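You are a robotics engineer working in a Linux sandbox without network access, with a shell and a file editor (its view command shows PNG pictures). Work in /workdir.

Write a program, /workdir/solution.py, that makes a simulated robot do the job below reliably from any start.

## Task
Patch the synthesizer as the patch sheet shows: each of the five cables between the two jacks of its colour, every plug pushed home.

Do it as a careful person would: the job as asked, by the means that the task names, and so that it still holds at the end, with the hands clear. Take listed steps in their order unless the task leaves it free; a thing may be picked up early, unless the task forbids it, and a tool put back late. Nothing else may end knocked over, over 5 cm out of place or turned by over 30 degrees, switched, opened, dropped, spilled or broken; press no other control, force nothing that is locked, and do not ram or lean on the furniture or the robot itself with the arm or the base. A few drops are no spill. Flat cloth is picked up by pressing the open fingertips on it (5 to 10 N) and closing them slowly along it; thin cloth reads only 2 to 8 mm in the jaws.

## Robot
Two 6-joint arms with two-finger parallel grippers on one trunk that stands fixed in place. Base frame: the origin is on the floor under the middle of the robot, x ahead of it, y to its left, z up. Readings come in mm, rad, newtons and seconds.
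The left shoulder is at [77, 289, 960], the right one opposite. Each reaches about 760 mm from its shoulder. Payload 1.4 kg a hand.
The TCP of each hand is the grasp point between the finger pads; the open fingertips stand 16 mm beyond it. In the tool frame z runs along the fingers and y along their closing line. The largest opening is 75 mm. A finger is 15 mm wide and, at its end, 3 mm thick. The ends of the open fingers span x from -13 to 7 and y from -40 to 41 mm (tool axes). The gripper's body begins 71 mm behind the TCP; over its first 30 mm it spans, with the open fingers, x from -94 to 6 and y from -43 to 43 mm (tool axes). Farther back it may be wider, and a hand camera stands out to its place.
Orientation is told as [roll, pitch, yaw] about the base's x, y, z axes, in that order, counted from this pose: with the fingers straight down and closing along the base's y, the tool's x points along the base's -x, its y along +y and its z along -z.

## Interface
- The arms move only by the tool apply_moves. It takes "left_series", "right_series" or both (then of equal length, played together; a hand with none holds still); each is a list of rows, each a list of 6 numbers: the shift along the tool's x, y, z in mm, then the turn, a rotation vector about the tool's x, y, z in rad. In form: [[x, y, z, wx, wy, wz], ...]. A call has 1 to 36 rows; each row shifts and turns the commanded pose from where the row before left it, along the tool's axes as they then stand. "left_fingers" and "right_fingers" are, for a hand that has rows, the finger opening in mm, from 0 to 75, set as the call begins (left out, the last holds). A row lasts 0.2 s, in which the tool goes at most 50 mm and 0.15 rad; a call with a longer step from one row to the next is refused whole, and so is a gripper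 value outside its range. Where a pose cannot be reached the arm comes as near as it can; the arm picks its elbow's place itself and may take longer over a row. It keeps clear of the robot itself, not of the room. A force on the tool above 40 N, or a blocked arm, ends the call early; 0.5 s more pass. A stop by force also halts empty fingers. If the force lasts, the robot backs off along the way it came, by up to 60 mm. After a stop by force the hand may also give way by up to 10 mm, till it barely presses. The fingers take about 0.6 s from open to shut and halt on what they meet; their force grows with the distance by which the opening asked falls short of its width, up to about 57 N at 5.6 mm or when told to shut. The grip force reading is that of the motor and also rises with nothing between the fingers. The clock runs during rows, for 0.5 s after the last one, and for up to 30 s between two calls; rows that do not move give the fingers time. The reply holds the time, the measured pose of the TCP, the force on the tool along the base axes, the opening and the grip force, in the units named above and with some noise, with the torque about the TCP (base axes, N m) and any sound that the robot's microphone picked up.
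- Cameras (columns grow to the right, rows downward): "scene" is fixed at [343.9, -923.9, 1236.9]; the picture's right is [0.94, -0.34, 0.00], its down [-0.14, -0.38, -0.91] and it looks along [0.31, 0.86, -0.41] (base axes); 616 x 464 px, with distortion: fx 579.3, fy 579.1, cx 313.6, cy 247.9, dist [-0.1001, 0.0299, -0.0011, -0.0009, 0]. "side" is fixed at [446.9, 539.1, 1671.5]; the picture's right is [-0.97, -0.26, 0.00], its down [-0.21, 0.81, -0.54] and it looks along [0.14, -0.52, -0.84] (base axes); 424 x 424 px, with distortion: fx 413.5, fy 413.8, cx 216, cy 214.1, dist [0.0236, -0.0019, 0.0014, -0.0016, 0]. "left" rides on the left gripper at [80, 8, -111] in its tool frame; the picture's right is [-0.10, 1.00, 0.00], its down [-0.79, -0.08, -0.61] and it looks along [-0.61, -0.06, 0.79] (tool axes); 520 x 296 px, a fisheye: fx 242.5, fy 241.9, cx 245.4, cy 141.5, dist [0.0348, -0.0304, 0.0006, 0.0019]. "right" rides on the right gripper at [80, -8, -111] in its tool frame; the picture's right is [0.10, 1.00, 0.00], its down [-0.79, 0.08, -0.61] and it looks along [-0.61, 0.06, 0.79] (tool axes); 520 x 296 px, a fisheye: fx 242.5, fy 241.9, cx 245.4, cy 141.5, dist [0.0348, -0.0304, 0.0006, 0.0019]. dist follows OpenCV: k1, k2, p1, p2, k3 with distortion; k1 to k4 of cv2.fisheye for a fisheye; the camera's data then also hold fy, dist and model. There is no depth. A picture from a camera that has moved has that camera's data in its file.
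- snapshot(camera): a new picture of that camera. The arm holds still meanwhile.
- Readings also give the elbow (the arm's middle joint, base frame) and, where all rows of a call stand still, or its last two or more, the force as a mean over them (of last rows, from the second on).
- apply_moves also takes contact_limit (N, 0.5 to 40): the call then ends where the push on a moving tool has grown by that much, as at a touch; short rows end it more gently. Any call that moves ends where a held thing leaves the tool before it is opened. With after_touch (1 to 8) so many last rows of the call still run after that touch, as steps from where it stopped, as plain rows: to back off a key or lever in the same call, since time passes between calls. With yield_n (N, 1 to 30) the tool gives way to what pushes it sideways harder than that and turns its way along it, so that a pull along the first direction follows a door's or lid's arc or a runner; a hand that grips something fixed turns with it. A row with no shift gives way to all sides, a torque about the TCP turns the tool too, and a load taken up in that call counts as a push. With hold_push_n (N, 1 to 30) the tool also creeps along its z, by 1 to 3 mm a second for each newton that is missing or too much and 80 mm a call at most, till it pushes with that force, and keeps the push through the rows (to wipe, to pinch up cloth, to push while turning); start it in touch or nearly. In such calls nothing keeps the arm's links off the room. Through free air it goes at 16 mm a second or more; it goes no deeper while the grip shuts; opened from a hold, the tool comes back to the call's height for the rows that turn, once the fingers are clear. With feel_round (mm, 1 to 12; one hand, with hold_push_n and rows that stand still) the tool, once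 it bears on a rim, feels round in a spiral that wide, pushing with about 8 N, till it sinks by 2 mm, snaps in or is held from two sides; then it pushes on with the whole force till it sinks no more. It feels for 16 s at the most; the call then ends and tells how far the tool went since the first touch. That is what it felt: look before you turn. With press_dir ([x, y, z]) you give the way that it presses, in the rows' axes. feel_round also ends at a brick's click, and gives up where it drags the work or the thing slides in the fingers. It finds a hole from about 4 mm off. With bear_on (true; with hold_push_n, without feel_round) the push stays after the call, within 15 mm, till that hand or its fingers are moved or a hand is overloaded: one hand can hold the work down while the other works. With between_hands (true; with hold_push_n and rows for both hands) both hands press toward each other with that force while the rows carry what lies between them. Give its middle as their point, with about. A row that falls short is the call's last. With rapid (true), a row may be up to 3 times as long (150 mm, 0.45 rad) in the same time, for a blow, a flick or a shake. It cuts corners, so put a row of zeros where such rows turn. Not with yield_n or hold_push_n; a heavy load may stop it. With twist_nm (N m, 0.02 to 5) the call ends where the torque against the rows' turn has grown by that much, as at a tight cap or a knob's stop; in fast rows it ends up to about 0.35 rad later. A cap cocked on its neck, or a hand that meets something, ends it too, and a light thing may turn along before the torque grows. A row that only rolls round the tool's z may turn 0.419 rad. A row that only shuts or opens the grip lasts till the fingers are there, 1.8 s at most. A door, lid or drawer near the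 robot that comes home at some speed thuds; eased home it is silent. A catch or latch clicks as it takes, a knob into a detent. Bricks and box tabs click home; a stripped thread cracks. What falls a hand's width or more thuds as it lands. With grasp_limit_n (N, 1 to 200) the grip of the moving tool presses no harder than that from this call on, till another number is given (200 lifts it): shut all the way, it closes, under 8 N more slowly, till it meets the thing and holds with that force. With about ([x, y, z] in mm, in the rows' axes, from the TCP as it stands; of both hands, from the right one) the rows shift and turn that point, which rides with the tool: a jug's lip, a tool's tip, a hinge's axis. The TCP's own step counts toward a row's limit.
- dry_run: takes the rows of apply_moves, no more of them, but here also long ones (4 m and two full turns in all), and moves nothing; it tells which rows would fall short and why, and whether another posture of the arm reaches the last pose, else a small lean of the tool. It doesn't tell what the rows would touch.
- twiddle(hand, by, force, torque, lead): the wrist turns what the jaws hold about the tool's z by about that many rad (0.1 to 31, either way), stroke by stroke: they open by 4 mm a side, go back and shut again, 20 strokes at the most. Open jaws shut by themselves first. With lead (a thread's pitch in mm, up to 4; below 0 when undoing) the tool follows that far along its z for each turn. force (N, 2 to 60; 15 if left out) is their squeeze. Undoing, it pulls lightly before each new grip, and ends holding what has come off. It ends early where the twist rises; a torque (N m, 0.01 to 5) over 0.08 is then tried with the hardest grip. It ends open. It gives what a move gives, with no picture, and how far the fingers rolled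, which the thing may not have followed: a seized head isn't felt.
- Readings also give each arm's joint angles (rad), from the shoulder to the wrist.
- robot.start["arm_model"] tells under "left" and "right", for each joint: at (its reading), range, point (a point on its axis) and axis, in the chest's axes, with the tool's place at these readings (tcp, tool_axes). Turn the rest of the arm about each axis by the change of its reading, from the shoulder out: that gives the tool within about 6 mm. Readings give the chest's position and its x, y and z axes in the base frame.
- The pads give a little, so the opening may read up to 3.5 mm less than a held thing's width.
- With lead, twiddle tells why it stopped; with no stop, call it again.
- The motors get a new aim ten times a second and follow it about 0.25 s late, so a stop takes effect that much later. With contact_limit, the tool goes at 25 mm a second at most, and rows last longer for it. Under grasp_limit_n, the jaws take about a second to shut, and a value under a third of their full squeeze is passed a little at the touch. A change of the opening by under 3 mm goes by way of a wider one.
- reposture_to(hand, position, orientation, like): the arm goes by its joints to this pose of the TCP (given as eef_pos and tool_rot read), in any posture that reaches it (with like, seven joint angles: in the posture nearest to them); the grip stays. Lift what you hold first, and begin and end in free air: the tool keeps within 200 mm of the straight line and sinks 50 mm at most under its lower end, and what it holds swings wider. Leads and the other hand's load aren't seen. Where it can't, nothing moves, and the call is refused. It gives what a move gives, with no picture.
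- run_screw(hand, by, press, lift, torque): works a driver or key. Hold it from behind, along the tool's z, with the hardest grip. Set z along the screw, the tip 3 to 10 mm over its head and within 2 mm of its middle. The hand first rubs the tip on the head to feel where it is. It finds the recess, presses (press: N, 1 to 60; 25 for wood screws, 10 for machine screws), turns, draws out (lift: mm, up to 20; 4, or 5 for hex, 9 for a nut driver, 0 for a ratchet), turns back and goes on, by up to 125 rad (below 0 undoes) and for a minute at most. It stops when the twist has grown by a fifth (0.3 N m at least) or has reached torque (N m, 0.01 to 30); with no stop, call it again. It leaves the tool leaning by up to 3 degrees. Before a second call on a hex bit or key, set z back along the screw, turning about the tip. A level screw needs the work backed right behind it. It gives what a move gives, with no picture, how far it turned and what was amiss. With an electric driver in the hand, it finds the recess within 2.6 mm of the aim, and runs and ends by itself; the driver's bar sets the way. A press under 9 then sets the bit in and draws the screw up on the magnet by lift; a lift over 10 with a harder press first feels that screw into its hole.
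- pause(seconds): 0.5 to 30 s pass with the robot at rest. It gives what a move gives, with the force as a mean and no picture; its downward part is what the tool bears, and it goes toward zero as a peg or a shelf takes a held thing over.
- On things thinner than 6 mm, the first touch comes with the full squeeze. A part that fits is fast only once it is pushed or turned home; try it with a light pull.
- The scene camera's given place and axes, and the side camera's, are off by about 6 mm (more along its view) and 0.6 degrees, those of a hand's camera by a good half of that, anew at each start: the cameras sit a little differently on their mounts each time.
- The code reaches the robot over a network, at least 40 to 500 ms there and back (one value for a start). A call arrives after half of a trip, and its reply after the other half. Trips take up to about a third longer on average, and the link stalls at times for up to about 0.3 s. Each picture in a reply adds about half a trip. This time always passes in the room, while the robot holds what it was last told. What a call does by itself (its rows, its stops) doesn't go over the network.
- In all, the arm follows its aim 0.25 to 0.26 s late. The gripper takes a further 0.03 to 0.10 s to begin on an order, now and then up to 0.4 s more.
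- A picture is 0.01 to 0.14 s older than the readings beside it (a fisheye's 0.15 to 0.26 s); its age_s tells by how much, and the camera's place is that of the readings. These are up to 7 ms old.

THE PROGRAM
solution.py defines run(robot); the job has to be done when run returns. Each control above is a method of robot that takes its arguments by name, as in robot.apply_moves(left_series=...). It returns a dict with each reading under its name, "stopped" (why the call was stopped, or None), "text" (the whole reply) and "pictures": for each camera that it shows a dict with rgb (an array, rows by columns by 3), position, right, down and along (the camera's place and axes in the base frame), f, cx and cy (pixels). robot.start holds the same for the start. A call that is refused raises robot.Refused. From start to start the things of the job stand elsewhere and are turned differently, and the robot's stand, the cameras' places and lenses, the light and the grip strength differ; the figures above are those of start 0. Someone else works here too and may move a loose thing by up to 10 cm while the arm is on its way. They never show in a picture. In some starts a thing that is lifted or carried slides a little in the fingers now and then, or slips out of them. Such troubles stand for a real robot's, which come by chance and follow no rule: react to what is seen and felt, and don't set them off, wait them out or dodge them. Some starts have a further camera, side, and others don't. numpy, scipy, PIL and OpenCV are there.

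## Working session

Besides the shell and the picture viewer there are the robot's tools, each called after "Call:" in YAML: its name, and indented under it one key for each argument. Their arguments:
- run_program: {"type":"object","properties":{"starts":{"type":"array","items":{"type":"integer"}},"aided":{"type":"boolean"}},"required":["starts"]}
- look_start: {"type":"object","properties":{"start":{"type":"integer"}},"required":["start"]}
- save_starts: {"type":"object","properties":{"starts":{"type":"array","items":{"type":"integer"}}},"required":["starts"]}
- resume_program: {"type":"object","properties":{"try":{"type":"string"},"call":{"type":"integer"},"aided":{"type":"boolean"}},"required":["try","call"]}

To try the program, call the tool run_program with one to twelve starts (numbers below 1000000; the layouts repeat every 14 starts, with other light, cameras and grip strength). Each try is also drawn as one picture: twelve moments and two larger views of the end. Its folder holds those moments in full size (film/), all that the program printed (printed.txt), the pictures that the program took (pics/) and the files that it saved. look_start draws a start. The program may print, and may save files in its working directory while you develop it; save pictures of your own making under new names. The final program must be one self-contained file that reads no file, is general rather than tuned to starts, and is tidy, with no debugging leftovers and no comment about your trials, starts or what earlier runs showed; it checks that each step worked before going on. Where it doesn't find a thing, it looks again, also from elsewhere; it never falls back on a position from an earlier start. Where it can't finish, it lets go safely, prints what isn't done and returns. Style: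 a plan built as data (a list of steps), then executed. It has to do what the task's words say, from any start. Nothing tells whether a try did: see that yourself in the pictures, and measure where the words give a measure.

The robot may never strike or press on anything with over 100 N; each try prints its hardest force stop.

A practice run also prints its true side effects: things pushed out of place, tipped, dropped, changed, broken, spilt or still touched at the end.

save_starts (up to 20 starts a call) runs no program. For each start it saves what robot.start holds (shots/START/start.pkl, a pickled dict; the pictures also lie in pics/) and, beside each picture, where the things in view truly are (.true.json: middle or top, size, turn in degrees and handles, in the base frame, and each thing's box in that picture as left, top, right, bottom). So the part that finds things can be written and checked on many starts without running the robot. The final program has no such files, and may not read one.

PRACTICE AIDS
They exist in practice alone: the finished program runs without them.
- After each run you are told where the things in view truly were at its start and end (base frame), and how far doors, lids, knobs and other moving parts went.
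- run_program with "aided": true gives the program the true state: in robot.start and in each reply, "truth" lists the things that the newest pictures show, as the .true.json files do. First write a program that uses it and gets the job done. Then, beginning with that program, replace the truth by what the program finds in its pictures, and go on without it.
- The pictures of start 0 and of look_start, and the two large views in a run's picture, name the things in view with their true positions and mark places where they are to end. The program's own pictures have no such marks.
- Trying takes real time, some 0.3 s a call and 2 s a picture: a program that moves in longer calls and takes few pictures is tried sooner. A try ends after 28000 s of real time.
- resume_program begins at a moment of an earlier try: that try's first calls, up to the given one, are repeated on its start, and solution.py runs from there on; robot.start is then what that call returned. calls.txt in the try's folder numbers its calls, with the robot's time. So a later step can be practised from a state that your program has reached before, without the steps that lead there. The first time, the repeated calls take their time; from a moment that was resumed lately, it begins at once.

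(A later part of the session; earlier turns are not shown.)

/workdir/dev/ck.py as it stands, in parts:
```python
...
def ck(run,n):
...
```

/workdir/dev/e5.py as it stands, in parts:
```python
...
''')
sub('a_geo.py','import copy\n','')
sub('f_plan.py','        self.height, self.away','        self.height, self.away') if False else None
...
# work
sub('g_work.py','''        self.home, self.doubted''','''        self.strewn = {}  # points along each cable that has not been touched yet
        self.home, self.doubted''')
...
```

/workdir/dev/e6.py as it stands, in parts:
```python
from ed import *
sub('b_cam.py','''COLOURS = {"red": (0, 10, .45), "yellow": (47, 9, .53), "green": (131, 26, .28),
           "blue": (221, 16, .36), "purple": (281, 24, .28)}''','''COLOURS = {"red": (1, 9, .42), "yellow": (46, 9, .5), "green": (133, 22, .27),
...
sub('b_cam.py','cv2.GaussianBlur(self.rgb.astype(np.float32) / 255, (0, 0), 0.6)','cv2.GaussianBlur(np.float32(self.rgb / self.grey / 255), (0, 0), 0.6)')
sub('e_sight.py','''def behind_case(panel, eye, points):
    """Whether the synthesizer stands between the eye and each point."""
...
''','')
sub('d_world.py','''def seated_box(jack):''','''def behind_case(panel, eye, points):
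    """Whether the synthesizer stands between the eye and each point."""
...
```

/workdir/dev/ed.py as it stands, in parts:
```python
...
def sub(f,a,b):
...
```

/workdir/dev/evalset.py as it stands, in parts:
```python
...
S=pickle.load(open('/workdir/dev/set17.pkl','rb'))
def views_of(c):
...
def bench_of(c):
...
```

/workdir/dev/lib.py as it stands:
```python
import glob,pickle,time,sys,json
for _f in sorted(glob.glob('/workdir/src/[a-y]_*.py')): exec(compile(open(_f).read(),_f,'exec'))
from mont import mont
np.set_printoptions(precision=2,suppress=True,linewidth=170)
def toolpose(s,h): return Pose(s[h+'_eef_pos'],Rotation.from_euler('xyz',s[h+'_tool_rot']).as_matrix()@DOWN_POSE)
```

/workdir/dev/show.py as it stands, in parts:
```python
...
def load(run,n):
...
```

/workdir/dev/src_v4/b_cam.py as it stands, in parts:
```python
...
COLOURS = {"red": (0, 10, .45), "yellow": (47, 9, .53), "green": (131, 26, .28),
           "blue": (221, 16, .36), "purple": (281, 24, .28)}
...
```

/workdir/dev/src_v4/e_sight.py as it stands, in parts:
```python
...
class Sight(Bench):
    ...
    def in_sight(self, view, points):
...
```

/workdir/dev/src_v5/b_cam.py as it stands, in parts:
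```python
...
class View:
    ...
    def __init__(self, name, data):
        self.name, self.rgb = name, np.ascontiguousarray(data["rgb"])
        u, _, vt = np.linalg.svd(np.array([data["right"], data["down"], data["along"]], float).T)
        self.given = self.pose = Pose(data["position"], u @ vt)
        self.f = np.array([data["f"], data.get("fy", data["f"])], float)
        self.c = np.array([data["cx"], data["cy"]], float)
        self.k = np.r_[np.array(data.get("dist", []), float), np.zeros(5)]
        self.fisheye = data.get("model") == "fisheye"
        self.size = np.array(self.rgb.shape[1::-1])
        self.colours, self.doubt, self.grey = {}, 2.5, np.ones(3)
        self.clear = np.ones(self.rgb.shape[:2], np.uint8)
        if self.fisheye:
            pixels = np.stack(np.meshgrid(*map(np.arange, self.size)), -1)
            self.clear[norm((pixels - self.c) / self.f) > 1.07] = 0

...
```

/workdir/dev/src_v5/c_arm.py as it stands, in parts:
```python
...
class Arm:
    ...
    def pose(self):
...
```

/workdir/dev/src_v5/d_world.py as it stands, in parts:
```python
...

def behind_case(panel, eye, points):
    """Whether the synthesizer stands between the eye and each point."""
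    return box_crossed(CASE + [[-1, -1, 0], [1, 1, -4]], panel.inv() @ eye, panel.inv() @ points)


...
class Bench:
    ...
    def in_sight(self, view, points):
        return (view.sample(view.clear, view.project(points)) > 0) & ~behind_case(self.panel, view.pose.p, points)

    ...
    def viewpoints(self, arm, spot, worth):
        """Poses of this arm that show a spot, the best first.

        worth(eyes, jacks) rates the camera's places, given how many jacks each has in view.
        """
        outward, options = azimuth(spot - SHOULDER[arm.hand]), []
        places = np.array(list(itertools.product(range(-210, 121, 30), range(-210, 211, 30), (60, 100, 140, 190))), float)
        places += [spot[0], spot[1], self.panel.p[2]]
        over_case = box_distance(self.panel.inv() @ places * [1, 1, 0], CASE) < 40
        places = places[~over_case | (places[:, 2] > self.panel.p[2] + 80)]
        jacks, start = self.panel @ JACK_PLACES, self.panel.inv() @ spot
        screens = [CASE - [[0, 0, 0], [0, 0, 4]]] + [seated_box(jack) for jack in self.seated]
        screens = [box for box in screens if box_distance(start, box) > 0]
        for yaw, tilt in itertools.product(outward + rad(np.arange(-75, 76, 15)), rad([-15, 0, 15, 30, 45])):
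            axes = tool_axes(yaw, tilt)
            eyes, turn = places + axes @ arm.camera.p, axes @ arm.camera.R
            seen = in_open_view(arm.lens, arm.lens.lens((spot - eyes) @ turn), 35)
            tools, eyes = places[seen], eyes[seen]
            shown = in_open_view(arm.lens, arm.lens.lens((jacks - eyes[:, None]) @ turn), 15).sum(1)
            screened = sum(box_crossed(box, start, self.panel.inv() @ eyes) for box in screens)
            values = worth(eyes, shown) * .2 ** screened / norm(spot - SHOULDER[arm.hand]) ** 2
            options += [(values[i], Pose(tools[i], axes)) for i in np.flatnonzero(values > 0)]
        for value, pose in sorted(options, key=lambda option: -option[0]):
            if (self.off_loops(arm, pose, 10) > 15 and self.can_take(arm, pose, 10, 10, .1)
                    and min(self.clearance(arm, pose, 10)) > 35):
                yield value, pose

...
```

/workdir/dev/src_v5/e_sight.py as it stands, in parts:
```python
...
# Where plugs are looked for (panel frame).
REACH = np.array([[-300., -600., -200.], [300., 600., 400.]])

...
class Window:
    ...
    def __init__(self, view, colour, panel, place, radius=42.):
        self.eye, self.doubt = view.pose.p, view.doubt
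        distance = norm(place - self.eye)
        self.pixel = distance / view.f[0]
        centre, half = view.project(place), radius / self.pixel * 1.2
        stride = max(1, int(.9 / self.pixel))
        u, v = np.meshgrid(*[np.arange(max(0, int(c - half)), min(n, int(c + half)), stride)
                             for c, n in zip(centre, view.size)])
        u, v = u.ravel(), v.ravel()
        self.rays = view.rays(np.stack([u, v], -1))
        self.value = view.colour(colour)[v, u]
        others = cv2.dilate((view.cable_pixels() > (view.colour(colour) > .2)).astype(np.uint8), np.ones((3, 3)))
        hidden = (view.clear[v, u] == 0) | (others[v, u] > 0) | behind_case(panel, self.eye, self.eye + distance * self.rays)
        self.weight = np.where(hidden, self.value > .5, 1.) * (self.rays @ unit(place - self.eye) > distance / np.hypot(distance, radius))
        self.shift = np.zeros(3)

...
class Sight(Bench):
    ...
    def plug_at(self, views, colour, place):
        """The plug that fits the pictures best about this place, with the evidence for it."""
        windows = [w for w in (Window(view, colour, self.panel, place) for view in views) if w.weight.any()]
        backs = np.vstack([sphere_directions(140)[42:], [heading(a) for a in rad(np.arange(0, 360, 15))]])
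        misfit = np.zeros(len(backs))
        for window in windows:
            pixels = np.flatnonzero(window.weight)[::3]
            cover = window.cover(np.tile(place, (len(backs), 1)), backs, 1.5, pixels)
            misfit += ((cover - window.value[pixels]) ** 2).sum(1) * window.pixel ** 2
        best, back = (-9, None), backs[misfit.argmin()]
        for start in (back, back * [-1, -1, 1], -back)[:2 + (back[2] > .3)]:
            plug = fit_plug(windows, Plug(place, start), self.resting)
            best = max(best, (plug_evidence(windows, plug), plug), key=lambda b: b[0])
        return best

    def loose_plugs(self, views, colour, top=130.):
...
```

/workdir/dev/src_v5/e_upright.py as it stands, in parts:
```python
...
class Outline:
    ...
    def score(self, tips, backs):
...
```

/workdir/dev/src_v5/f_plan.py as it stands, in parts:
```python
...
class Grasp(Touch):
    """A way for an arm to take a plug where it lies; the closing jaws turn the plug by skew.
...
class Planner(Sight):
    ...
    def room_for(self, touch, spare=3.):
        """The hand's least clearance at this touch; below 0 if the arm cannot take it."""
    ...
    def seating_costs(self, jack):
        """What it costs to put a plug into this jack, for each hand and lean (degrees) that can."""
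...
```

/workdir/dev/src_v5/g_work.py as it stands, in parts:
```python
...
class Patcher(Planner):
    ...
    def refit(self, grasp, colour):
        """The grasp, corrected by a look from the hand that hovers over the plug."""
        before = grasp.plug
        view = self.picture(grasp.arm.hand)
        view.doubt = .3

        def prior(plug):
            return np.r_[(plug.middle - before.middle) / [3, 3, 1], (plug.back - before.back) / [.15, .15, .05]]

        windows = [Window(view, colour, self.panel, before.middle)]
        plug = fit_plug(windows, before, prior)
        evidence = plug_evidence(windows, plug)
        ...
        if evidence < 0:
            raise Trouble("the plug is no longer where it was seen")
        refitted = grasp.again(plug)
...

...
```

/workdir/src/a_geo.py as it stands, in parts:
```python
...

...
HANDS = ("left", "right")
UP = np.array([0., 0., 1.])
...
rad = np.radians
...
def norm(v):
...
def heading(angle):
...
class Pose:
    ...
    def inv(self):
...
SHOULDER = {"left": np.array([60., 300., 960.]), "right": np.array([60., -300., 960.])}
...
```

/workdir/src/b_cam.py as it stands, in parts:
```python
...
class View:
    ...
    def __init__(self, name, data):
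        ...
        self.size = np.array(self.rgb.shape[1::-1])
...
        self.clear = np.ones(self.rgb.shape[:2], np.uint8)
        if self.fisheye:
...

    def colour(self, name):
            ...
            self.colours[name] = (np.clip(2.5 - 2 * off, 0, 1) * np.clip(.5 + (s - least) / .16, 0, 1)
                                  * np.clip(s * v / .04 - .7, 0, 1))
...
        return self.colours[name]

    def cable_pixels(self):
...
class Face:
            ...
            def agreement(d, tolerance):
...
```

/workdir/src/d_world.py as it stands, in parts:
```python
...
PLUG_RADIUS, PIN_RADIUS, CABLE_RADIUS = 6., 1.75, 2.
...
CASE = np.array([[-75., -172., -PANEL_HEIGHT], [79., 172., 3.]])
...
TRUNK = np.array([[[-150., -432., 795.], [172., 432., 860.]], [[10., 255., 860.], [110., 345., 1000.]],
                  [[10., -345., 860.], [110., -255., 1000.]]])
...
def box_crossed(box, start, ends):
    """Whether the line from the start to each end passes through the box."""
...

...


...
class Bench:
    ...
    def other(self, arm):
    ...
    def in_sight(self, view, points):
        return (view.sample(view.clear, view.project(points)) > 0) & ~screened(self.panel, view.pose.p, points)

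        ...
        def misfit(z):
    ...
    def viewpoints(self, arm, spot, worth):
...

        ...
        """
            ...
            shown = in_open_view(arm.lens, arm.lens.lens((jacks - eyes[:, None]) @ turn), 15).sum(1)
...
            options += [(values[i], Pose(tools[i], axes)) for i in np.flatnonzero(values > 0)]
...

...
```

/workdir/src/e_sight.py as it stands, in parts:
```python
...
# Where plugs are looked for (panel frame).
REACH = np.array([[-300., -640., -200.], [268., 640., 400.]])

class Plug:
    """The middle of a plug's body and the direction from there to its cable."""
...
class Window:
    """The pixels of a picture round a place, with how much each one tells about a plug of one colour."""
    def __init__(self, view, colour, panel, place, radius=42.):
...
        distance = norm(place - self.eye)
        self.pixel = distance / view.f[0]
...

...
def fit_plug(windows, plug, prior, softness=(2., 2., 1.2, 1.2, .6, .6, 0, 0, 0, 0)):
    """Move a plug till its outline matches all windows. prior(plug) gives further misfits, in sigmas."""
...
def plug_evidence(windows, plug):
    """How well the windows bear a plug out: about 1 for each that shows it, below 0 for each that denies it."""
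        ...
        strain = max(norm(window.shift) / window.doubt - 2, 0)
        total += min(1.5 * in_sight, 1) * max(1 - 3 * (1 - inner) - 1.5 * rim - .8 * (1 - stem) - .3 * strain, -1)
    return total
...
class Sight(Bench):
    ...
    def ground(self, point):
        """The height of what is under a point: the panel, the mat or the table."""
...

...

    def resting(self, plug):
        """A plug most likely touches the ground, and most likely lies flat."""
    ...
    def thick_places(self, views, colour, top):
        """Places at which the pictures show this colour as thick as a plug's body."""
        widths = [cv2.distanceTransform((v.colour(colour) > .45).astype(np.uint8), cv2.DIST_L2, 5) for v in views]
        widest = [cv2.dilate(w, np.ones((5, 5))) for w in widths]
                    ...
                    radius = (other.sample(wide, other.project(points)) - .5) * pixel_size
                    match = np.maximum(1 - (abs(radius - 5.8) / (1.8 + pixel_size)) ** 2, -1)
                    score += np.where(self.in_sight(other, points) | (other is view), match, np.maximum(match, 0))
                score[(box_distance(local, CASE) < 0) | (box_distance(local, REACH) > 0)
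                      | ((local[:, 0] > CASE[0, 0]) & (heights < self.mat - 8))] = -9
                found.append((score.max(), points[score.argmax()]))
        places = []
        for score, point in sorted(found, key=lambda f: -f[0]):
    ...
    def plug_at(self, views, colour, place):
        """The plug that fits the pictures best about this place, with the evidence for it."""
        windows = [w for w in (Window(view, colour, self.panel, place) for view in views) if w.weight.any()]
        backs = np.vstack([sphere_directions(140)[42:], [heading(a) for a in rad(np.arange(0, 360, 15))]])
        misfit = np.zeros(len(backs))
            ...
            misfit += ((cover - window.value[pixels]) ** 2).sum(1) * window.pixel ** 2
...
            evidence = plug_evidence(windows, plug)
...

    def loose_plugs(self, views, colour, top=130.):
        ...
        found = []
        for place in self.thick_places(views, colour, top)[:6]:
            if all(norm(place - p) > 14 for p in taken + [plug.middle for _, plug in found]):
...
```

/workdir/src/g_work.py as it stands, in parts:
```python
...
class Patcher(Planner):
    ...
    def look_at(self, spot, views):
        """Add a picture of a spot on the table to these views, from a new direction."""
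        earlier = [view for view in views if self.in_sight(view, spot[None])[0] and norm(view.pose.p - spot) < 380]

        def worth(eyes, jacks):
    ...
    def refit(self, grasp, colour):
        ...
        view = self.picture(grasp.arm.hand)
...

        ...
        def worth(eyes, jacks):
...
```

```bash
cd /workdir/dev; cp -r ../src src_v5; cat > e7.py <<'E'
from ed import *
sub('d_world.py','''def behind_case(panel, eye, points):
    """Whether the synthesizer stands between the eye and each point."""
    return box_crossed(CASE + [[-1, -1, 0], [1, 1, -4]], panel.inv() @ eye, panel.inv() @ points)
''','''def screened(panel, eye, points):
    """Whether the synthesizer or the robot's trunk stands between the eye and each point."""
    return (box_crossed(CASE + [[-1, -1, 0], [1, 1, -4]], panel.inv() @ eye, panel.inv() @ points)
            | box_crossed(TRUNK[0], eye, points))
''')
sub('d_world.py','~behind_case(self.panel','~screened(self.panel')
sub('e_sight.py','behind_case(panel','screened(panel')
sub('d_world.py','''            screened = sum(box_crossed(box, start, self.panel.inv() @ eyes) for box in screens)
            values = worth(eyes, shown) * .2 ** screened / norm(spot - SHOULDER[arm.hand]) ** 2''','''            hidden = sum(box_crossed(box, start, self.panel.inv() @ eyes) for box in screens) + box_crossed(TRUNK[0], spot, eyes)
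            values = worth(eyes, shown) * .2 ** hidden / norm(spot - SHOULDER[arm.hand]) ** 2''')
sub('e_sight.py','[300., 600., 400.]','[268., 640., 400.]')
sub('e_sight.py','[-300., -600., -200.]','[-300., -640., -200.]')
sub('e_sight.py','''        self.eye, self.doubt = view.pose.p, view.doubt
''','''        self.eye, self.doubt = view.pose.p, np.hypot(view.doubt, view.spread * norm(place - panel.p))
''')
sub('b_cam.py','''        self.colours, self.doubt, self.grey = {}, 2.5, np.ones(3)
''','''        self.colours, self.grey = {}, np.ones(3)
        self.doubt, self.spread = 2.5, PAR['spread']  # how far off its lines of sight may be at the panel, and more for each mm from there
''')
sub('g_work.py','view.doubt = .3','view.doubt, view.spread = .3, 0')
sub('a_geo.py','HANDS = ("left", "right")','PAR = dict(spread=.006, margin=.3, edge=0)\nHANDS = ("left", "right")')
sub('e_sight.py','''        best, back = (-9, None), backs[misfit.argmin()]
        for start in (back, back * [-1, -1, 1], -back)[:2 + (back[2] > .3)]:
            plug = fit_plug(windows, Plug(place, start), self.resting)
            best = max(best, (plug_evidence(windows, plug), plug), key=lambda b: b[0])
        return best
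''','''        back, level, fits = backs[misfit.argmin()], backs[-24:][misfit[-24:].argmin()], []
        starts = [(level, self.flat), (-level, self.flat), (back, self.resting), (back * [-1, -1, 1], self.resting)]
        for start, prior in starts + [(-back, self.resting)] * int(back[2] > .3):
            plug = fit_plug(windows, Plug(place, start), prior)
            evidence = plug_evidence(windows, plug)
            fits.append((evidence + PAR['margin'] * (prior == self.flat), evidence, plug))
        return max(fits, key=lambda fit: fit[0])[1:]
''')
sub('e_sight.py','''    def resting(self, plug):''','''    def flat(self, plug):
        """How far a plug is from lying flat on the ground, in sigmas."""
        return np.array([(plug.middle[2] - PLUG_RADIUS - self.ground(plug.middle)) / .3, plug.back[2] / .005])

    def resting(self, plug):''')
sub('b_cam.py','''                                  * np.clip(s * v / .04 - .7, 0, 1))
''','''                                  * np.clip(s * v / .04 - .7, 0, 1))
            if PAR['edge']:
                strength = s * v * (self.colours[name] > .2)
                share = strength / (cv2.dilate(strength, np.ones((5, 5))) + 1e-6)
                self.colours[name] = self.colours[name] * np.clip(.5 + (share - PAR['edge']) / .25, 0, 1)
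''')
E
python e7.py
cat > evalp.py <<'E'
from evalset import *
step=int(sys.argv[1])
for a in sys.argv[2:]:
    lib.PAR.update(eval(f'dict({a})'))
    with Pool(2) as P: R=P.map(one,range(0,len(S),step))
    t=np.mean([t for _,t in R]);R=[r for rs,_ in R for r in rs];H=[r for r in R if r[0]=='hit' and r[2]>1]
    F=[r for r in H if abs(r[6])<3];T=[r for r in H if abs(r[6])>=3]
    print(a,f't {t:.1f} hits',len(H),'ev<1.1',sum(r[3]<1.1 for r in H),'pos',np.percentile([norm(r[4]) for r in H],[50,80,95]),'flat ang',np.percentile([r[5] for r in F],[50,80,90,95]),'tilt ang',len(T),np.percentile([r[5] for r in T],[50,80,90]),'miss',sum(r[0]=='miss' for r in R),'false',sum(r[0]=='false' and r[2]>1.1 for r in R),flush=True)
E
timeout 570 python evalp.py 1 "spread=0,margin=-9" "spread=0,margin=.3" "spread=.006,margin=.3" "spread=.006,margin=.3,edge=.35"
```

```text
spread=0,margin=-9 t 0.7 hits 278 ev<1.1 12 pos [2.1 3.5 6.2] flat ang [ 1.6  3.2  4.9 10.8] tilt ang 31 [13.8 29.  78.1] miss 15 false 1
spread=0,margin=.3 t 0.7 hits 277 ev<1.1 12 pos [2.  3.3 5.8] flat ang [0.6 1.4 2.2 2.5] tilt ang 30 [14.  33.  74.3] miss 16 false 1
spread=.006,margin=.3 t 0.7 hits 277 ev<1.1 8 pos [2.  3.6 6.1] flat ang [0.6 1.5 2.1 2.5] tilt ang 30 [14.1 32.8 74.3] miss 16 false 1
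spread=.006,margin=.3,edge=.35 t 0.7 hits 282 ev<1.1 9 pos [2.  3.5 5.9] flat ang [0.6 1.5 2.2 2.5] tilt ang 31 [14.2 29.2 41.2] miss 11 false 0
```

```bash
cd /workdir/dev; timeout 570 python evalp.py 1 "spread=.006,margin=.15,edge=.45" "spread=.01,margin=.2,edge=.35"; sed -i 's/spread=.006, margin=.3, edge=0/spread=.006, margin=.2, edge=.35/' ../src/a_geo.py; python evalset.py 1 | cut -c1-150
```

```text
spread=.006,margin=.15,edge=.45 t 0.7 hits 281 ev<1.1 12 pos [2.1 3.6 6.2] flat ang [0.6 1.6 2.3 2.7] tilt ang 30 [12.8 39.3 78.3] miss 12 false 2
spread=.01,margin=.2,edge=.35 t 0.7 hits 280 ev<1.1 7 pos [2.2 3.7 6.3] flat ang [0.6 1.5 2.2 2.7] tilt ang 29 [10.2 26.2 48.6] miss 13 false 3
time 0.6889311744190972
hits 282 ev<1.1 10 pos err pct [2.1 3.5 5.9] ang [ 0.8  2.2  5.  18.7] ev/nv [0.6 0.8 0.9]
bad 2 14 green (13, 14, 15, 16, 17, 18) nv 2 ev 1.1 [ 1.  -0.3  0.1] ang 1 rise true 0 seen -0 [ -51. -262.  -46.]
bad 10 14 purple (65, 66) nv 2 ev 1.8 [3.9 0.  0.9] ang 21 rise true -12 seen -9 [ -36. -327.  -44.]
bad 24 15 green (46, 47) nv 2 ev 1.8 [0.7 0.4 1.4] ang 14 rise true 18 seen 19 [ -33. -229.  -43.]
bad 26 15 purple (72, 73) nv 2 ev 1.8 [4.6 0.6 0.5] ang 21 rise true -11 seen -9 [ -39. -326.  -44.]
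bad 40 17 blue (13, 14, 15, 16, 17, 18) nv 2 ev 0.7 [1.2 0.1 3.8] ang 1 rise true 0 seen -1 [ -52. -312.  -46.]
bad 74 19 green (23, 24, 25, 26, 27, 28) nv 2 ev 0.7 [ 1.3 -0.6 -0. ] ang 5 rise true 0 seen 0 [ -50. -218.  -46.]
bad 74 19 green (23, 24, 25, 26, 27, 28) nv 2 ev 1.3 [ 0.8 -0.6  0.5] ang 19 rise true 0 seen -13 [ -50. -262.  -46.]
bad 75 19 green (25, 26, 27, 28, 29, 30) nv 2 ev 0.7 [ 1.3 -0.6 -0. ] ang 5 rise true 0 seen 0 [ -50. -218.  -46.]
bad 75 19 green (25, 26, 27, 28, 29, 30) nv 2 ev 1.3 [-0.8  2.1  2.2] ang 22 rise true 0 seen -15 [ -50. -262.  -46.]
bad 105 20 purple (82, 83, 84) nv 2 ev 1.8 [-4.1  8.8 -0.7] ang 10 rise true -6 seen -0 [ -12. -327.  -45.]
bad 120 21 green (44, 45) nv 2 ev 1.9 [0.8 0.1 1.7] ang 14 rise true 20 seen 21 [ -25. -218.  -42.]
bad 126 21 purple (97, 98, 99) nv 3 ev 2.6 [ 1.  -0.7 -1.1] ang 41 rise true 9 seen 0 [ -54. -263.  -44.]
bad 127 21 purple (107, 108, 109) nv 2 ev 1.8 [ 6.7 13.1  0. ] ang 1 rise true 0 seen 0 [ -53. -339.  -46.]
bad 142 22 purple (69, 70, 71, 72, 73, 74) nv 4 ev 3.5 [7.6 0.3 0.2] ang 1 rise true 0 seen 0 [ -33. -326.  -46.]
bad 142 22 purple (69, 70, 71, 72, 73, 74) nv 3 ev 0.6 [10.1  5.8 -1.1] ang 9 rise true 5 seen 4 [-116. -322.  -49.]
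bad 144 22 purple (81, 82, 83, 84, 85) nv 2 ev 1.0 [5.2 5.2 1.8] ang 8 rise true 8 seen 0 [-117. -285.  -53.]
bad 145 22 purple (82, 83, 84, 85, 86, 87) nv 3 ev 0.9 [-7.2  3.7 -6.9] ang 25 rise true 8 seen -8 [-117. -285.  -53.]
bad 163 23 purple (84, 85, 86) nv 3 ev 2.6 [5.3 0.3 0.2] ang 22 rise true -12 seen -10 [ -63. -268.  -43.]
bad 164 23 purple (92, 93, 94) nv 3 ev 2.8 [ 5.5 -0.2  1.8] ang 38 rise true 18 seen 18 [ -73. -347.  -43.]
bad 169 24 green (13, 14, 15, 16, 17, 18) nv 2 ev 0.8 [-0.   1.6 -0. ] ang 1 rise true 0 seen -0 [ -50. -263.  -46.]
bad 182 24 purple (91, 92, 93) nv 2 ev 1.5 [-3.4  5.3 -2.5] ang 83 rise true 18 seen 0 [ -26. -301.  -43.]
bad 195 25 blue (57, 58, 59) nv 3 ev 0.9 [ -0.1  -7.5 -10.1] ang 29 rise true -17 seen 0 [ -63. -303.  -35.]
bad 197 25 blue (71, 72) nv 2 ev 1.7 [-0.3  0.6 -1.6] ang 17 rise true -9 seen -0 [   4. -229.  -44.]
bad 197 25 blue (71, 72) nv 2 ev 1.7 [-1.5  7.3  0.1] ang 0 rise true 0 seen 0 [ -79. -318.  -46.]
bad 198 25 blue (74, 75) nv 2 ev 1.7 [-0.7  1.  -1.6] ang 16 rise true -9 seen -0 [   6. -246.  -44.]
bad 199 25 blue (84, 85) nv 2 ev 1.8 [-1.1  3.5 -2.3] ang 31 rise true 13 seen 0 [   2. -246.  -43.]
bad 210 26 blue (13, 14, 15, 16, 17, 18) nv 2 ev 0.8 [0.9 0.5 0.1] ang 1 rise true 0 seen 0 [ -52. -313.  -46.]
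bad 223 26 purple (74, 75, 76, 77, 78, 79) nv 2 ev 2.1 [-0.7  4.   3.3] ang 25 rise true 57 seen 57 [ 90. -93. -30.]
bad 230 26 green (115, 116, 117) nv 2 ev 1.5 [ 2.3 -0.1 -2.6] ang 79 rise true 17 seen -0 [-65. 253. -43.]
bad 231 26 green (115, 116, 117, 118, 119, 120) nv 5 ev 4.0 [ 2.8 -0.1  0.4] ang 78 rise true 17 seen 18 [-65. 253. -43.]
bad 236 26 blue (158, 159, 160) nv 3 ev 1.9 [ 3.8 -4.1 -0.4] ang 83 rise true 0 seen 0 [ 14. -39.   6.]
false 36 15 red (165, 166, 167, 168, 169, 170) 1.0 [-70.  48.  -9.]
false 126 21 purple (97, 98, 99) 1.1 [  59. -147.    3.]
miss 146 22 purple (84, 85, 86, 87, 88, 89) 2 [-117. -285.  -53.] 8
miss 160 23 purple (70, 71, 72) 3 [187. -82. -46.] 0
miss 161 23 purple (70, 71, 72, 73, 74) 5 [187. -82. -46.] 0
miss 182 24 purple (91, 92, 93) 2 [12. 18. 10.] 20
miss 195 25 blue (57, 58, 59) 3 [ -63. -319.  -46.] -2
miss 229 26 green (100, 101, 102) 3 [ 14. -14.  13.] 28
miss 230 26 green (115, 116, 117) 2 [  2. -15.  15.] 31
miss 231 26 green (115, 116, 117, 118, 119, 120) 4 [  2. -15.  15.] 31
miss 233 26 blue (134, 135, 136) 3 [30.  1. 10.] 13
miss 234 26 blue (147, 148) 2 [ 17. -43.   6.] 0
miss 235 26 blue (147, 148, 149, 150) 4 [ 17. -43.   6.] 0
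```

```bash
cd /workdir/dev; python case.py 74:0 40:0 169:1 161:0 235:0 | cut -c1-120
```

```text
case 74 green [0.6, 0.6, 0.6, 0.6, 0.6, 0.6]
    green at [ -48.7 -262.7  -45. ] heading -13 rise -13 evidence 1.26
    green at [ -48.5 -218.7  -45.5] heading 6 rise 0 evidence 0.68
case 40 blue [0.6, 0.6, 0.6, 0.6, 0.6, 0.6]
    blue at [ -46.9 -355.6  -45.5] heading 2 rise 0 evidence 0.68
    blue at [ -50.8 -311.9  -41.7] heading -0 rise -1 evidence 0.70
case 169 green [0.6, 0.6, 0.6, 0.6, 0.6, 0.6]
    green at [ -49.8 -260.9  -45.5] heading 2 rise -0 evidence 0.82
    green at [ -50.  -217.2  -45.5] heading 2 rise -0 evidence 1.83
case 161 purple [0.6, 0.6, 0.6, 0.6, 0.6]
    purple at [ 149.  -107.3   -1.5] heading 105 rise 0 evidence -0.98
    purple at [ 132.1 -121.4   26.9] heading 177 rise 27 evidence -1.33
    purple at [ 110.8 -134.9   49.3] heading 30 rise -66 evidence -0.90
    purple at [286.7  44.4  26.9] heading -139 rise 27 evidence -1.89
case 235 blue [0.6, 0.6, 0.6, 1.2]
    blue at [  5.  -35.9  23.4] heading -22 rise 58 evidence 2.27
    blue at [ 16.7 -42.7   6.6] heading -59 rise -0 evidence -0.51
    blue at [ 31.1 -33.4 -22.6] heading -29 rise -0 evidence -0.75
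    blue at [ -90.5 -239.4  -45.5] heading 132 rise -0 evidence 0.14
    blue at [ 99.4  51.2 -45.5] heading -129 rise -0 evidence -0.50
```

View /workdir/dev/m.png

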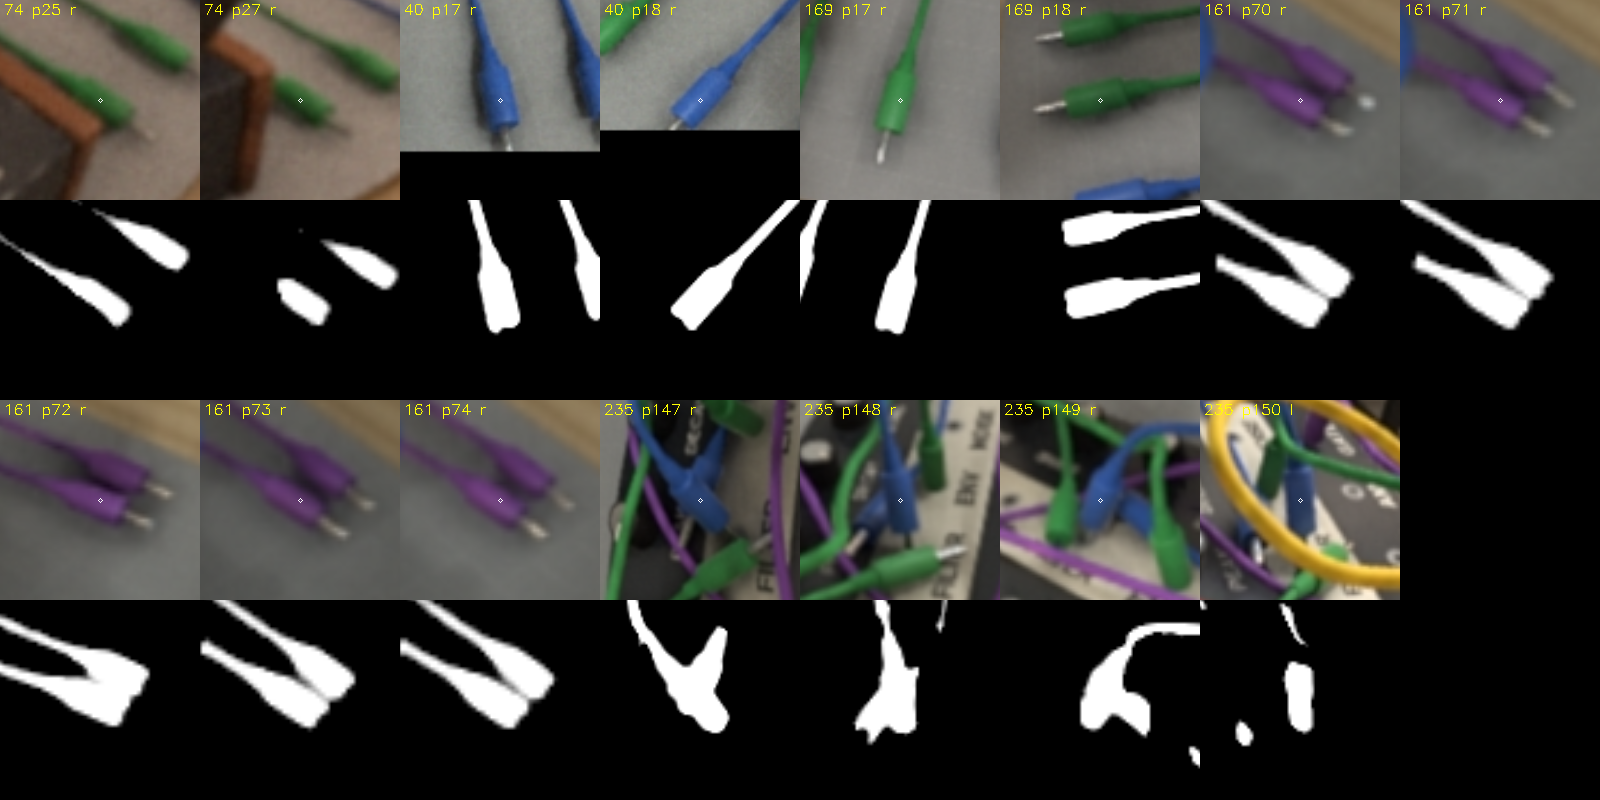

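```bash
cd /workdir/dev; cat > t43.py <<'E'
from evalset import *
np.set_printoptions(precision=2)
for a in sys.argv[1:]:
    i,k=map(int,a.split(':'));c=S[i];b=bench_of(c);vs=views_of(c);m,back=c['truth'][k];print('case',a,b.panel.inv()@m)
    print([np.round(b.panel.inv()@p) for p in b.thick_places(vs,c['colour'],130)])
    ws=[Window(v,c['colour'],b.panel,m) for v in vs];ns=[n for n,w in zip(c['pics'],ws) if w.weight.any()];ws=[w for w in ws if w.weight.any()]
    for kk in (back,-back):
        q=lib.fit_plug(ws,Plug(m,kk),b.flat);print(' fit',q.middle-m,round(lib.plug_evidence(ws,q),2))
        if lib.plug_evidence(ws,q)>0:
            for n,w in zip(ns,ws): print('   ',n,w.agreement(q),w.shift,round(w.doubt,1),round(norm(w.eye-m)))
E
python t43.py 40:0 169:1 161:0
```

```text
case 40:0 [ -52.  -312.   -45.5]
[array([ -35., -356.,  -46.]), array([ -41., -314.,  -46.]), array([ -54., -311.,  -46.]), array([ -51., -355.,  -46.])]
 fit [ 1.27 -0.92  0.14] 0.49
    13 [0.  0.5 0.2 0.7] [0. 0. 0.] 2.0 739
    14 [1.   0.81 0.2  0.14] [ 1.91  1.7  -4.65] 2.0 621
    16 [1.   0.51 0.01 0.76] [-1.17  0.05  0.59] 2.0 530
    17 [1.   0.99 0.   0.96] [-0.7  -1.5  -0.07] 2.0 230
    18 [1.   0.99 0.   0.97] [-0.03 -0.25 -1.92] 2.0 211
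 fit [ 4.19 -0.73  0.13] -1.89
case 169:1 [ -49.81 -262.54  -45.5 ]
[array([ -50., -261.,  -46.]), array([ -47., -217.,  -46.])]
 fit [-0.11  1.6  -0.02] 0.81
    13 [0.  0.5 0.2 0.7] [-0. -0.  0.] 1.7 653
    15 [0.71 0.52 0.01 0.11] [-0.24 -0.19  0.78] 1.7 441
    17 [1.   0.98 0.   0.97] [-0.04  0.03 -0.07] 1.7 226
    18 [1.   0.98 0.   0.96] [ 0.27  0.17 -0.16] 1.7 249
 fit [ 4.92  3.03 -0.11] -0.84
case 161:0 [187.38 -82.26 -45.5 ]
[array([ 126., -124.,   26.]), array([ 157., -110.,    6.]), array([ 120., -130.,   36.]), array([268.,  30.,  38.])]
 fit [-1.74  2.26  0.1 ] 2.95
    70 [1.   0.99 0.2  0.96] [ 0.13 -0.09 -0.28] 1.4 417
    71 [1.   0.98 0.21 0.96] [ 0.05 -0.06 -0.39] 1.4 416
    72 [1.   0.98 0.28 0.97] [-0.33  0.31 -0.82] 1.4 373
    73 [1.   0.98 0.21 0.96] [ 0.13 -0.19 -0.39] 1.4 415
    74 [1.   0.99 0.21 0.96] [ 0.03  0.02 -0.31] 1.4 414
 fit [-2.33  7.43  0.02] -0.59
```

```bash
cd /workdir/dev; cat > e8.py <<'E'
from ed import *
sub('e_sight.py','''        total += min(1.5 * in_sight, 1) * max(''','''        total += min(1.5 * in_sight, 1) * min(1.35 / window.pixel, 1) ** 2 * max(''')
sub('e_sight.py','''        windows = [w for w in (Window(view, colour, self.panel, place) for view in views) if w.weight.any()]
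        backs''','''        windows = [Window(view, colour, self.panel, place) for view in views if norm(view.pose.p - place) < FARTHEST_LOOK]
        windows = [window for window in windows if window.weight.any()]
        backs''')
sub('e_sight.py','''REACH = np''','''FARTHEST_LOOK = 460.
REACH = np''')
sub('e_sight.py','''                found.append((score.max(), points[score.argmax()]))
''','''                found += [(score.max(), points[score.argmax()]), (score[0] + PAR['ground'], points[0])]
''')
sub('e_sight.py','''                    match = np.maximum(1 - (abs(radius - 5.8) / (1.8 + pixel_size)) ** 2, -1)
''','''                    match = np.maximum(1 - (np.maximum(5.8 - radius, (radius - 5.8) * PAR['wide']) / (1.8 + pixel_size)) ** 2, -1)
''')
sub('e_sight.py','''        widths = [cv2.distanceTransform''','''        views = [view for view in views if view.cable_pixels().any()]
        widths = [cv2.distanceTransform''') if 0 else None
sub('e_sight.py','''                    score += np.where(self.in_sight(other, points) | (other is view), match, np.maximum(match, 0))''','''                    counts = self.in_sight(other, points) & (norm(points - other.pose.p) < FARTHEST_LOOK) | (other is view)
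                    score += np.where(counts, match, np.maximum(match, 0))''')
sub('e_sight.py','self.thick_places(views, colour, top)[:6]','self.thick_places(views, colour, top)[:8]')
sub('g_work.py','norm(view.pose.p - spot) < 380]','norm(view.pose.p - spot) < FARTHEST_LOOK]')
sub('a_geo.py','edge=.35','edge=.35, ground=0, wide=.6')
E
python e8.py; timeout 570 python evalp.py 1 "ground=0,wide=.6" "ground=1,wide=.6" "ground=0,wide=1"
```

```text
ground=0,wide=.6 t 0.6 hits 281 ev<1.1 7 pos [2.  3.4 5.6] flat ang [0.6 1.6 2.2 2.7] tilt ang 30 [12.3 26.6 44.9] miss 12 false 1
ground=1,wide=.6 t 0.8 hits 280 ev<1.1 7 pos [2.  3.4 5.7] flat ang [0.6 1.6 2.2 2.7] tilt ang 29 [14.2 29.5 48.6] miss 13 false 1
ground=0,wide=1 t 0.6 hits 283 ev<1.1 10 pos [2.  3.4 5.9] flat ang [0.6 1.6 2.2 2.7] tilt ang 31 [14.2 29.2 41.2] miss 10 false 0
```

```bash
cd /workdir/dev; sed -i 's/ground=0, wide=.6/ground=0, wide=.8/' ../src/a_geo.py; python evalset.py 1 | cut -c1-150 | awk '/^miss|^false|^hits/ || ($0~/ev 0\.|ev 1\.0/)'; python t43.py 161:0 160:0 | grep -v '^    '
```

```text
hits 281 ev<1.1 7 pos err pct [2.  3.4 5.8] ang [ 0.7  2.2  5.  16.7] ev/nv [0.6 0.8 0.9]
bad 74 19 green (23, 24, 25, 26, 27, 28) nv 2 ev 0.6 [ 1.3 -0.6 -0. ] ang 5 rise true 0 seen 0 [ -50. -218.  -46.]
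bad 74 19 green (23, 24, 25, 26, 27, 28) nv 2 ev 0.9 [-0.8  2.1  2.2] ang 22 rise true 0 seen -15 [ -50. -262.  -46.]
bad 75 19 green (25, 26, 27, 28, 29, 30) nv 2 ev 0.6 [ 1.3 -0.6 -0. ] ang 5 rise true 0 seen 0 [ -50. -218.  -46.]
bad 75 19 green (25, 26, 27, 28, 29, 30) nv 2 ev 1.0 [-0.8  2.1  2.2] ang 22 rise true 0 seen -15 [ -50. -262.  -46.]
bad 89 19 purple (53, 54, 55, 56, 57, 58) nv 2 ev 1.0 [-3.4  1.7 -0. ] ang 3 rise true 0 seen -0 [166. -78. -46.]
bad 142 22 purple (69, 70, 71, 72, 73, 74) nv 3 ev 0.6 [10.1  5.8 -1.1] ang 9 rise true 5 seen 4 [-116. -322.  -49.]
bad 145 22 purple (82, 83, 84, 85, 86, 87) nv 3 ev 1.0 [-7.2  3.7 -6.9] ang 25 rise true 8 seen -8 [-117. -285.  -53.]
false 126 21 purple (97, 98, 99) 1.0 [  59. -147.    3.]
miss 146 22 purple (84, 85, 86, 87, 88, 89) 2 [-117. -285.  -53.] 8
miss 161 23 purple (70, 71, 72, 73, 74) 5 [187. -82. -46.] 0
miss 162 23 purple (72, 73, 74, 75, 76, 77) 2 [209. -79. -46.] 0
miss 182 24 purple (91, 92, 93) 2 [12. 18. 10.] 20
miss 195 25 blue (57, 58, 59) 3 [ -63. -303.  -35.] -17
miss 195 25 blue (57, 58, 59) 3 [ -63. -319.  -46.] -2
miss 229 26 green (100, 101, 102) 3 [ 14. -14.  13.] 28
miss 230 26 green (115, 116, 117) 2 [  2. -15.  15.] 31
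miss 231 26 green (115, 116, 117, 118, 119, 120) 4 [  2. -15.  15.] 31
miss 233 26 blue (134, 135, 136) 3 [30.  1. 10.] 13
miss 234 26 blue (147, 148) 2 [ 17. -43.   6.] 0
miss 235 26 blue (147, 148, 149, 150) 4 [ 17. -43.   6.] 0
case 161:0 [187.38 -82.26 -45.5 ]
[array([ 126., -124.,   26.]), array([ 157., -110.,    6.]), array([ 167., -104.,   -4.]), array([ 119., -130.,   36.]), array([197., -79., -46.]), array([268.,  30.,  38.]), array([162.,  82., -46.])]
 fit [-1.74  2.26  0.1 ] 1.91
 fit [-2.33  7.43  0.02] -0.4
case 160:0 [187.38 -82.26 -45.5 ]
[array([ 157., -110.,    6.]), array([ 126., -124.,   26.]), array([186., -85., -46.]), array([204., -81., -46.]), array([162.,  82., -46.]), array([267.,  32.,  38.])]
 fit [-1.61  2.15  0.07] 1.12
 fit [-2.15  7.45  0.01] -0.32
```

```bash
cd /workdir/dev; cat > t44.py <<'E'
from ck import *
lib.log=lambda *a:None
import re
def first_ck(run):
    return min(int(p.split('_')[-1][:-4]) for p in glob.glob(f'/workdir/runs/{run}/ck_*.pkl'))
if __name__=='__main__':
  for run,side,jack in (('017_start22',1,('OUT',0)),('017_start26',-1,('OUT',4))):
    b,_=ck(run,first_ck(run));seating=b.seating_costs(jack);print(run,sorted(seating))
    arm=b.arms[HANDS[side<0]]
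    for x in (-125,-110,-85,-70,-50,-20):
        row=[]
        for y in (100,140,180,200,220,240,260,280):
            p=b.panel@[x,side*y,0];p[2]=b.ground(p)+6;ok=[]
            for h in range(-180,180,15):
                plug=Plug(p,b.panel.R@heading(rad(h)))
                for lean,roll in itertools.product((80,75,70),(0,-10,10,-18,18)):
                    g=Grasp(b,arm,plug,rad(lean),rad(roll))
                    if g.bite>3.5 and b.room_for(g)>=0: ok.append(h*side);break
            row.append(f'{y}:{min(ok)}..{max(ok)}({len(ok)})' if ok else f'{y}:-')
        print(x,' '.join(row))
E
python t44.py
cat > t45.py <<'E'
from show import *
for run in sorted(glob.glob('/workdir/runs/017*')):
    for f in sorted(glob.glob(run+'/v/[0-9]*.pkl')):
        d=pickle.load(open(f,'rb'))
        if d['name']!='scene' or not d['truth']: continue
        for c in COLOURS:
            t=sorted([t for t in d['truth'] if t['name']==c+' patch plug'],key=lambda t:t['centre'][2])
            if len(t)==2 and t[1]['centre'][2]>1000:
                lo,hi=[np.array(x['centre']) for x in t]
                a=min(d['arms'].values(),key=lambda a:norm(a['pose'][0]-hi))
                print(run[-2:],f[-7:-4],c,'hi',hi,'tilt',t[1]['tilt'],'yaw',t[1]['yaw'],'lo-hi',lo-hi,'lo z',lo[2],'tilt',t[0]['tilt'])
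E
python t45.py | head -40
```

```text
017_start22 [('left', 45), ('left', 50), ('left', 55), ('left', 60), ('left', 65), ('left', 70), ('left', 75), ('left', 80), ('right', 55), ('right', 60), ('right', 75), ('right', 80)]
-125 100:-90..165(7) 140:60..165(8) 180:30..165(9) 200:75..165(7) 220:15..165(7) 240:0..165(6) 260:-15..165(5) 280:-180..165(9)
-110 100:90..165(6) 140:75..165(7) 180:75..165(7) 200:90..165(6) 220:90..165(6) 240:0..165(6) 260:-15..165(5) 280:-60..165(5)
-85 100:- 140:165..165(1) 180:90..165(6) 200:90..165(6) 220:105..165(5) 240:120..165(4) 260:120..165(4) 280:-30..165(4)
-70 100:-90..150(16) 140:-90..165(14) 180:90..135(4) 200:105..165(5) 220:105..165(5) 240:120..165(4) 260:135..165(3) 280:135..165(3)
-50 100:-90..150(14) 140:-90..150(12) 180:105..105(1) 200:105..165(5) 220:120..165(4) 240:120..165(4) 260:135..165(3) 280:150..165(2)
-20 100:-90..150(12) 140:-90..150(10) 180:- 200:120..165(4) 220:120..165(4) 240:135..165(3) 260:150..165(2) 280:150..165(2)
017_start26 [('left', 45), ('left', 50), ('left', 55), ('left', 60), ('left', 65), ('left', 70), ('left', 75), ('left', 80), ('right', 45), ('right', 50), ('right', 55), ('right', 60), ('right', 65), ('right', 70), ('right', 75), ('right', 80)]
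-125 100:-90..165(7) 140:60..165(8) 180:30..165(9) 200:75..165(7) 220:90..165(6) 240:0..165(6) 260:-15..165(5) 280:-60..165(7)
-110 100:90..165(6) 140:75..165(7) 180:75..165(7) 200:90..165(6) 220:105..165(5) 240:105..165(5) 260:-15..165(5) 280:-60..165(5)
-85 100:- 140:165..165(1) 180:90..165(6) 200:105..165(5) 220:105..165(5) 240:120..165(4) 260:135..165(3) 280:135..165(3)
-70 100:-90..150(16) 140:-90..150(13) 180:90..135(4) 200:105..165(5) 220:120..165(4) 240:120..165(4) 260:135..165(3) 280:150..165(2)
-50 100:-90..150(14) 140:-90..150(11) 180:105..105(1) 200:105..165(5) 220:120..165(4) 240:135..165(3) 260:135..165(3) 280:150..165(2)
-20 100:-90..150(12) 140:-90..150(9) 180:- 200:120..150(3) 220:135..165(3) 240:135..165(3) 260:150..165(2) 280:165..165(1)
14 057 purple hi [ 575. -138. 1155.] tilt 79 yaw -23.0 lo-hi [  30.   48. -340.] lo z 815.0 tilt 6
14 058 purple hi [ 549. -321. 1163.] tilt 89 yaw -88.0 lo-hi [  68.    2. -348.] lo z 815.0 tilt 3
14 059 purple hi [ 411. -256. 1161.] tilt 90 yaw -89.0 lo-hi [  76.   -7. -347.] lo z 814.0 tilt 3
14 060 purple hi [ 408. -256. 1104.] tilt 90 yaw -89.0 lo-hi [  61.    8. -336.] lo z 768.0 tilt 10
14 061 purple hi [ 458. -255. 1056.] tilt 90 yaw -89.0 lo-hi [  24.   10. -295.] lo z 761.0 tilt 48
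14 062 purple hi [ 517. -255. 1001.] tilt 90 yaw -89.0 lo-hi [ -29.    8. -249.] lo z 752.0 tilt 72
15 064 purple hi [ 580. -168. 1152.] tilt 86 yaw -1.0 lo-hi [  21.   77. -343.] lo z 809.0 tilt 5
15 065 purple hi [ 508. -356. 1165.] tilt 75 yaw -85.0 lo-hi [  72.   12. -335.] lo z 830.0 tilt 2
15 066 purple hi [ 405. -298. 1161.] tilt 84 yaw -88.0 lo-hi [  70.    1. -342.] lo z 819.0 tilt 3
15 067 purple hi [ 403. -298. 1107.] tilt 93 yaw -91.0 lo-hi [  63.    5. -339.] lo z 768.0 tilt 7
15 068 purple hi [ 452. -299. 1058.] tilt 93 yaw -92.0 lo-hi [  27.    9. -296.] lo z 762.0 tilt 42
15 069 purple hi [ 512. -299. 1002.] tilt 93 yaw -92.0 lo-hi [ -26.    7. -249.] lo z 753.0 tilt 72
17 136 purple hi [ 610. -151. 1157.] tilt 86 yaw -3.0 lo-hi [  32.   86. -343.] lo z 814.0 tilt 7
17 137 purple hi [ 570. -416. 1168.] tilt 77 yaw -38.0 lo-hi [  47.   62. -339.] lo z 829.0 tilt 3
17 138 purple hi [ 430. -351. 1164.] tilt 81 yaw -35.0 lo-hi [  23.   56. -343.] lo z 821.0 tilt 4
17 139 purple hi [ 428. -351. 1108.] tilt 81 yaw -35.0 lo-hi [  26.   57. -340.] lo z 768.0 tilt 5
17 140 purple hi [ 376. -339. 1057.] tilt 90 yaw -34.0 lo-hi [  65.   53. -294.] lo z 763.0 tilt 39
17 141 purple hi [ 501. -350. 1003.] tilt 90 yaw -34.0 lo-hi [ -29.   64. -249.] lo z 754.0 tilt 68
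20 065 purple hi [ 658. -182. 1153.] tilt 88 yaw 0.0 lo-hi [  -5.  113. -340.] lo z 813.0 tilt 6
20 066 purple hi [ 603. -456. 1160.] tilt 66 yaw -15.0 lo-hi [  14.   56. -331.] lo z 829.0 tilt 5
20 067 purple hi [ 457. -406. 1157.] tilt 65 yaw -14.0 lo-hi [   7.   68. -330.] lo z 827.0 tilt 3
20 068 purple hi [ 454. -402. 1104.] tilt 66 yaw -14.0 lo-hi [   9.   69. -331.] lo z 773.0 tilt 3
20 069 purple hi [ 473. -394. 1053.] tilt 68 yaw -14.0 lo-hi [  -1.   68. -289.] lo z 764.0 tilt 34
20 103 purple hi [ 452. -389. 1001.] tilt 90 yaw 157.0 lo-hi [  33.  181. -195.] lo z 806.0 tilt 0
23 082 purple hi [ 603. -177. 1151.] tilt 89 yaw 7.0 lo-hi [   5.   60. -345.] lo z 806.0 tilt 7
23 113 purple hi [ 481. -166. 1150.] tilt 8 yaw 122.0 lo-hi [  62.   12. -304.] lo z 846.0 tilt 7
23 114 purple hi [ 567. -298. 1170.] tilt 81 yaw 136.0 lo-hi [  45.  -31. -345.] lo z 825.0 tilt 6
23 115 purple hi [ 465. -232. 1171.] tilt 91 yaw 15.0 lo-hi [  60.  -28. -353.] lo z 818.0 tilt 10
23 116 purple hi [ 464. -232. 1116.] tilt 94 yaw 10.0 lo-hi [  20.   -4. -348.] lo z 768.0 tilt 10
23 117 purple hi [ 481. -235. 1066.] tilt 95 yaw 10.0 lo-hi [  -9.    3. -304.] lo z 762.0 tilt 44
23 118 purple hi [ 471. -240. 1010.] tilt 97 yaw 9.0 lo-hi [  -6.    8. -258.] lo z 752.0 tilt 72
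24 089 purple hi [ 634.  153. 1155.] tilt 99 yaw 23.0 lo-hi [ -31.   99. -349.] lo z 806.0 tilt 5
25 144 purple hi [ 605. -252. 1149.] tilt 90 yaw 0.0 lo-hi [   0.  103. -343.] lo z 806.0 tilt 4
```

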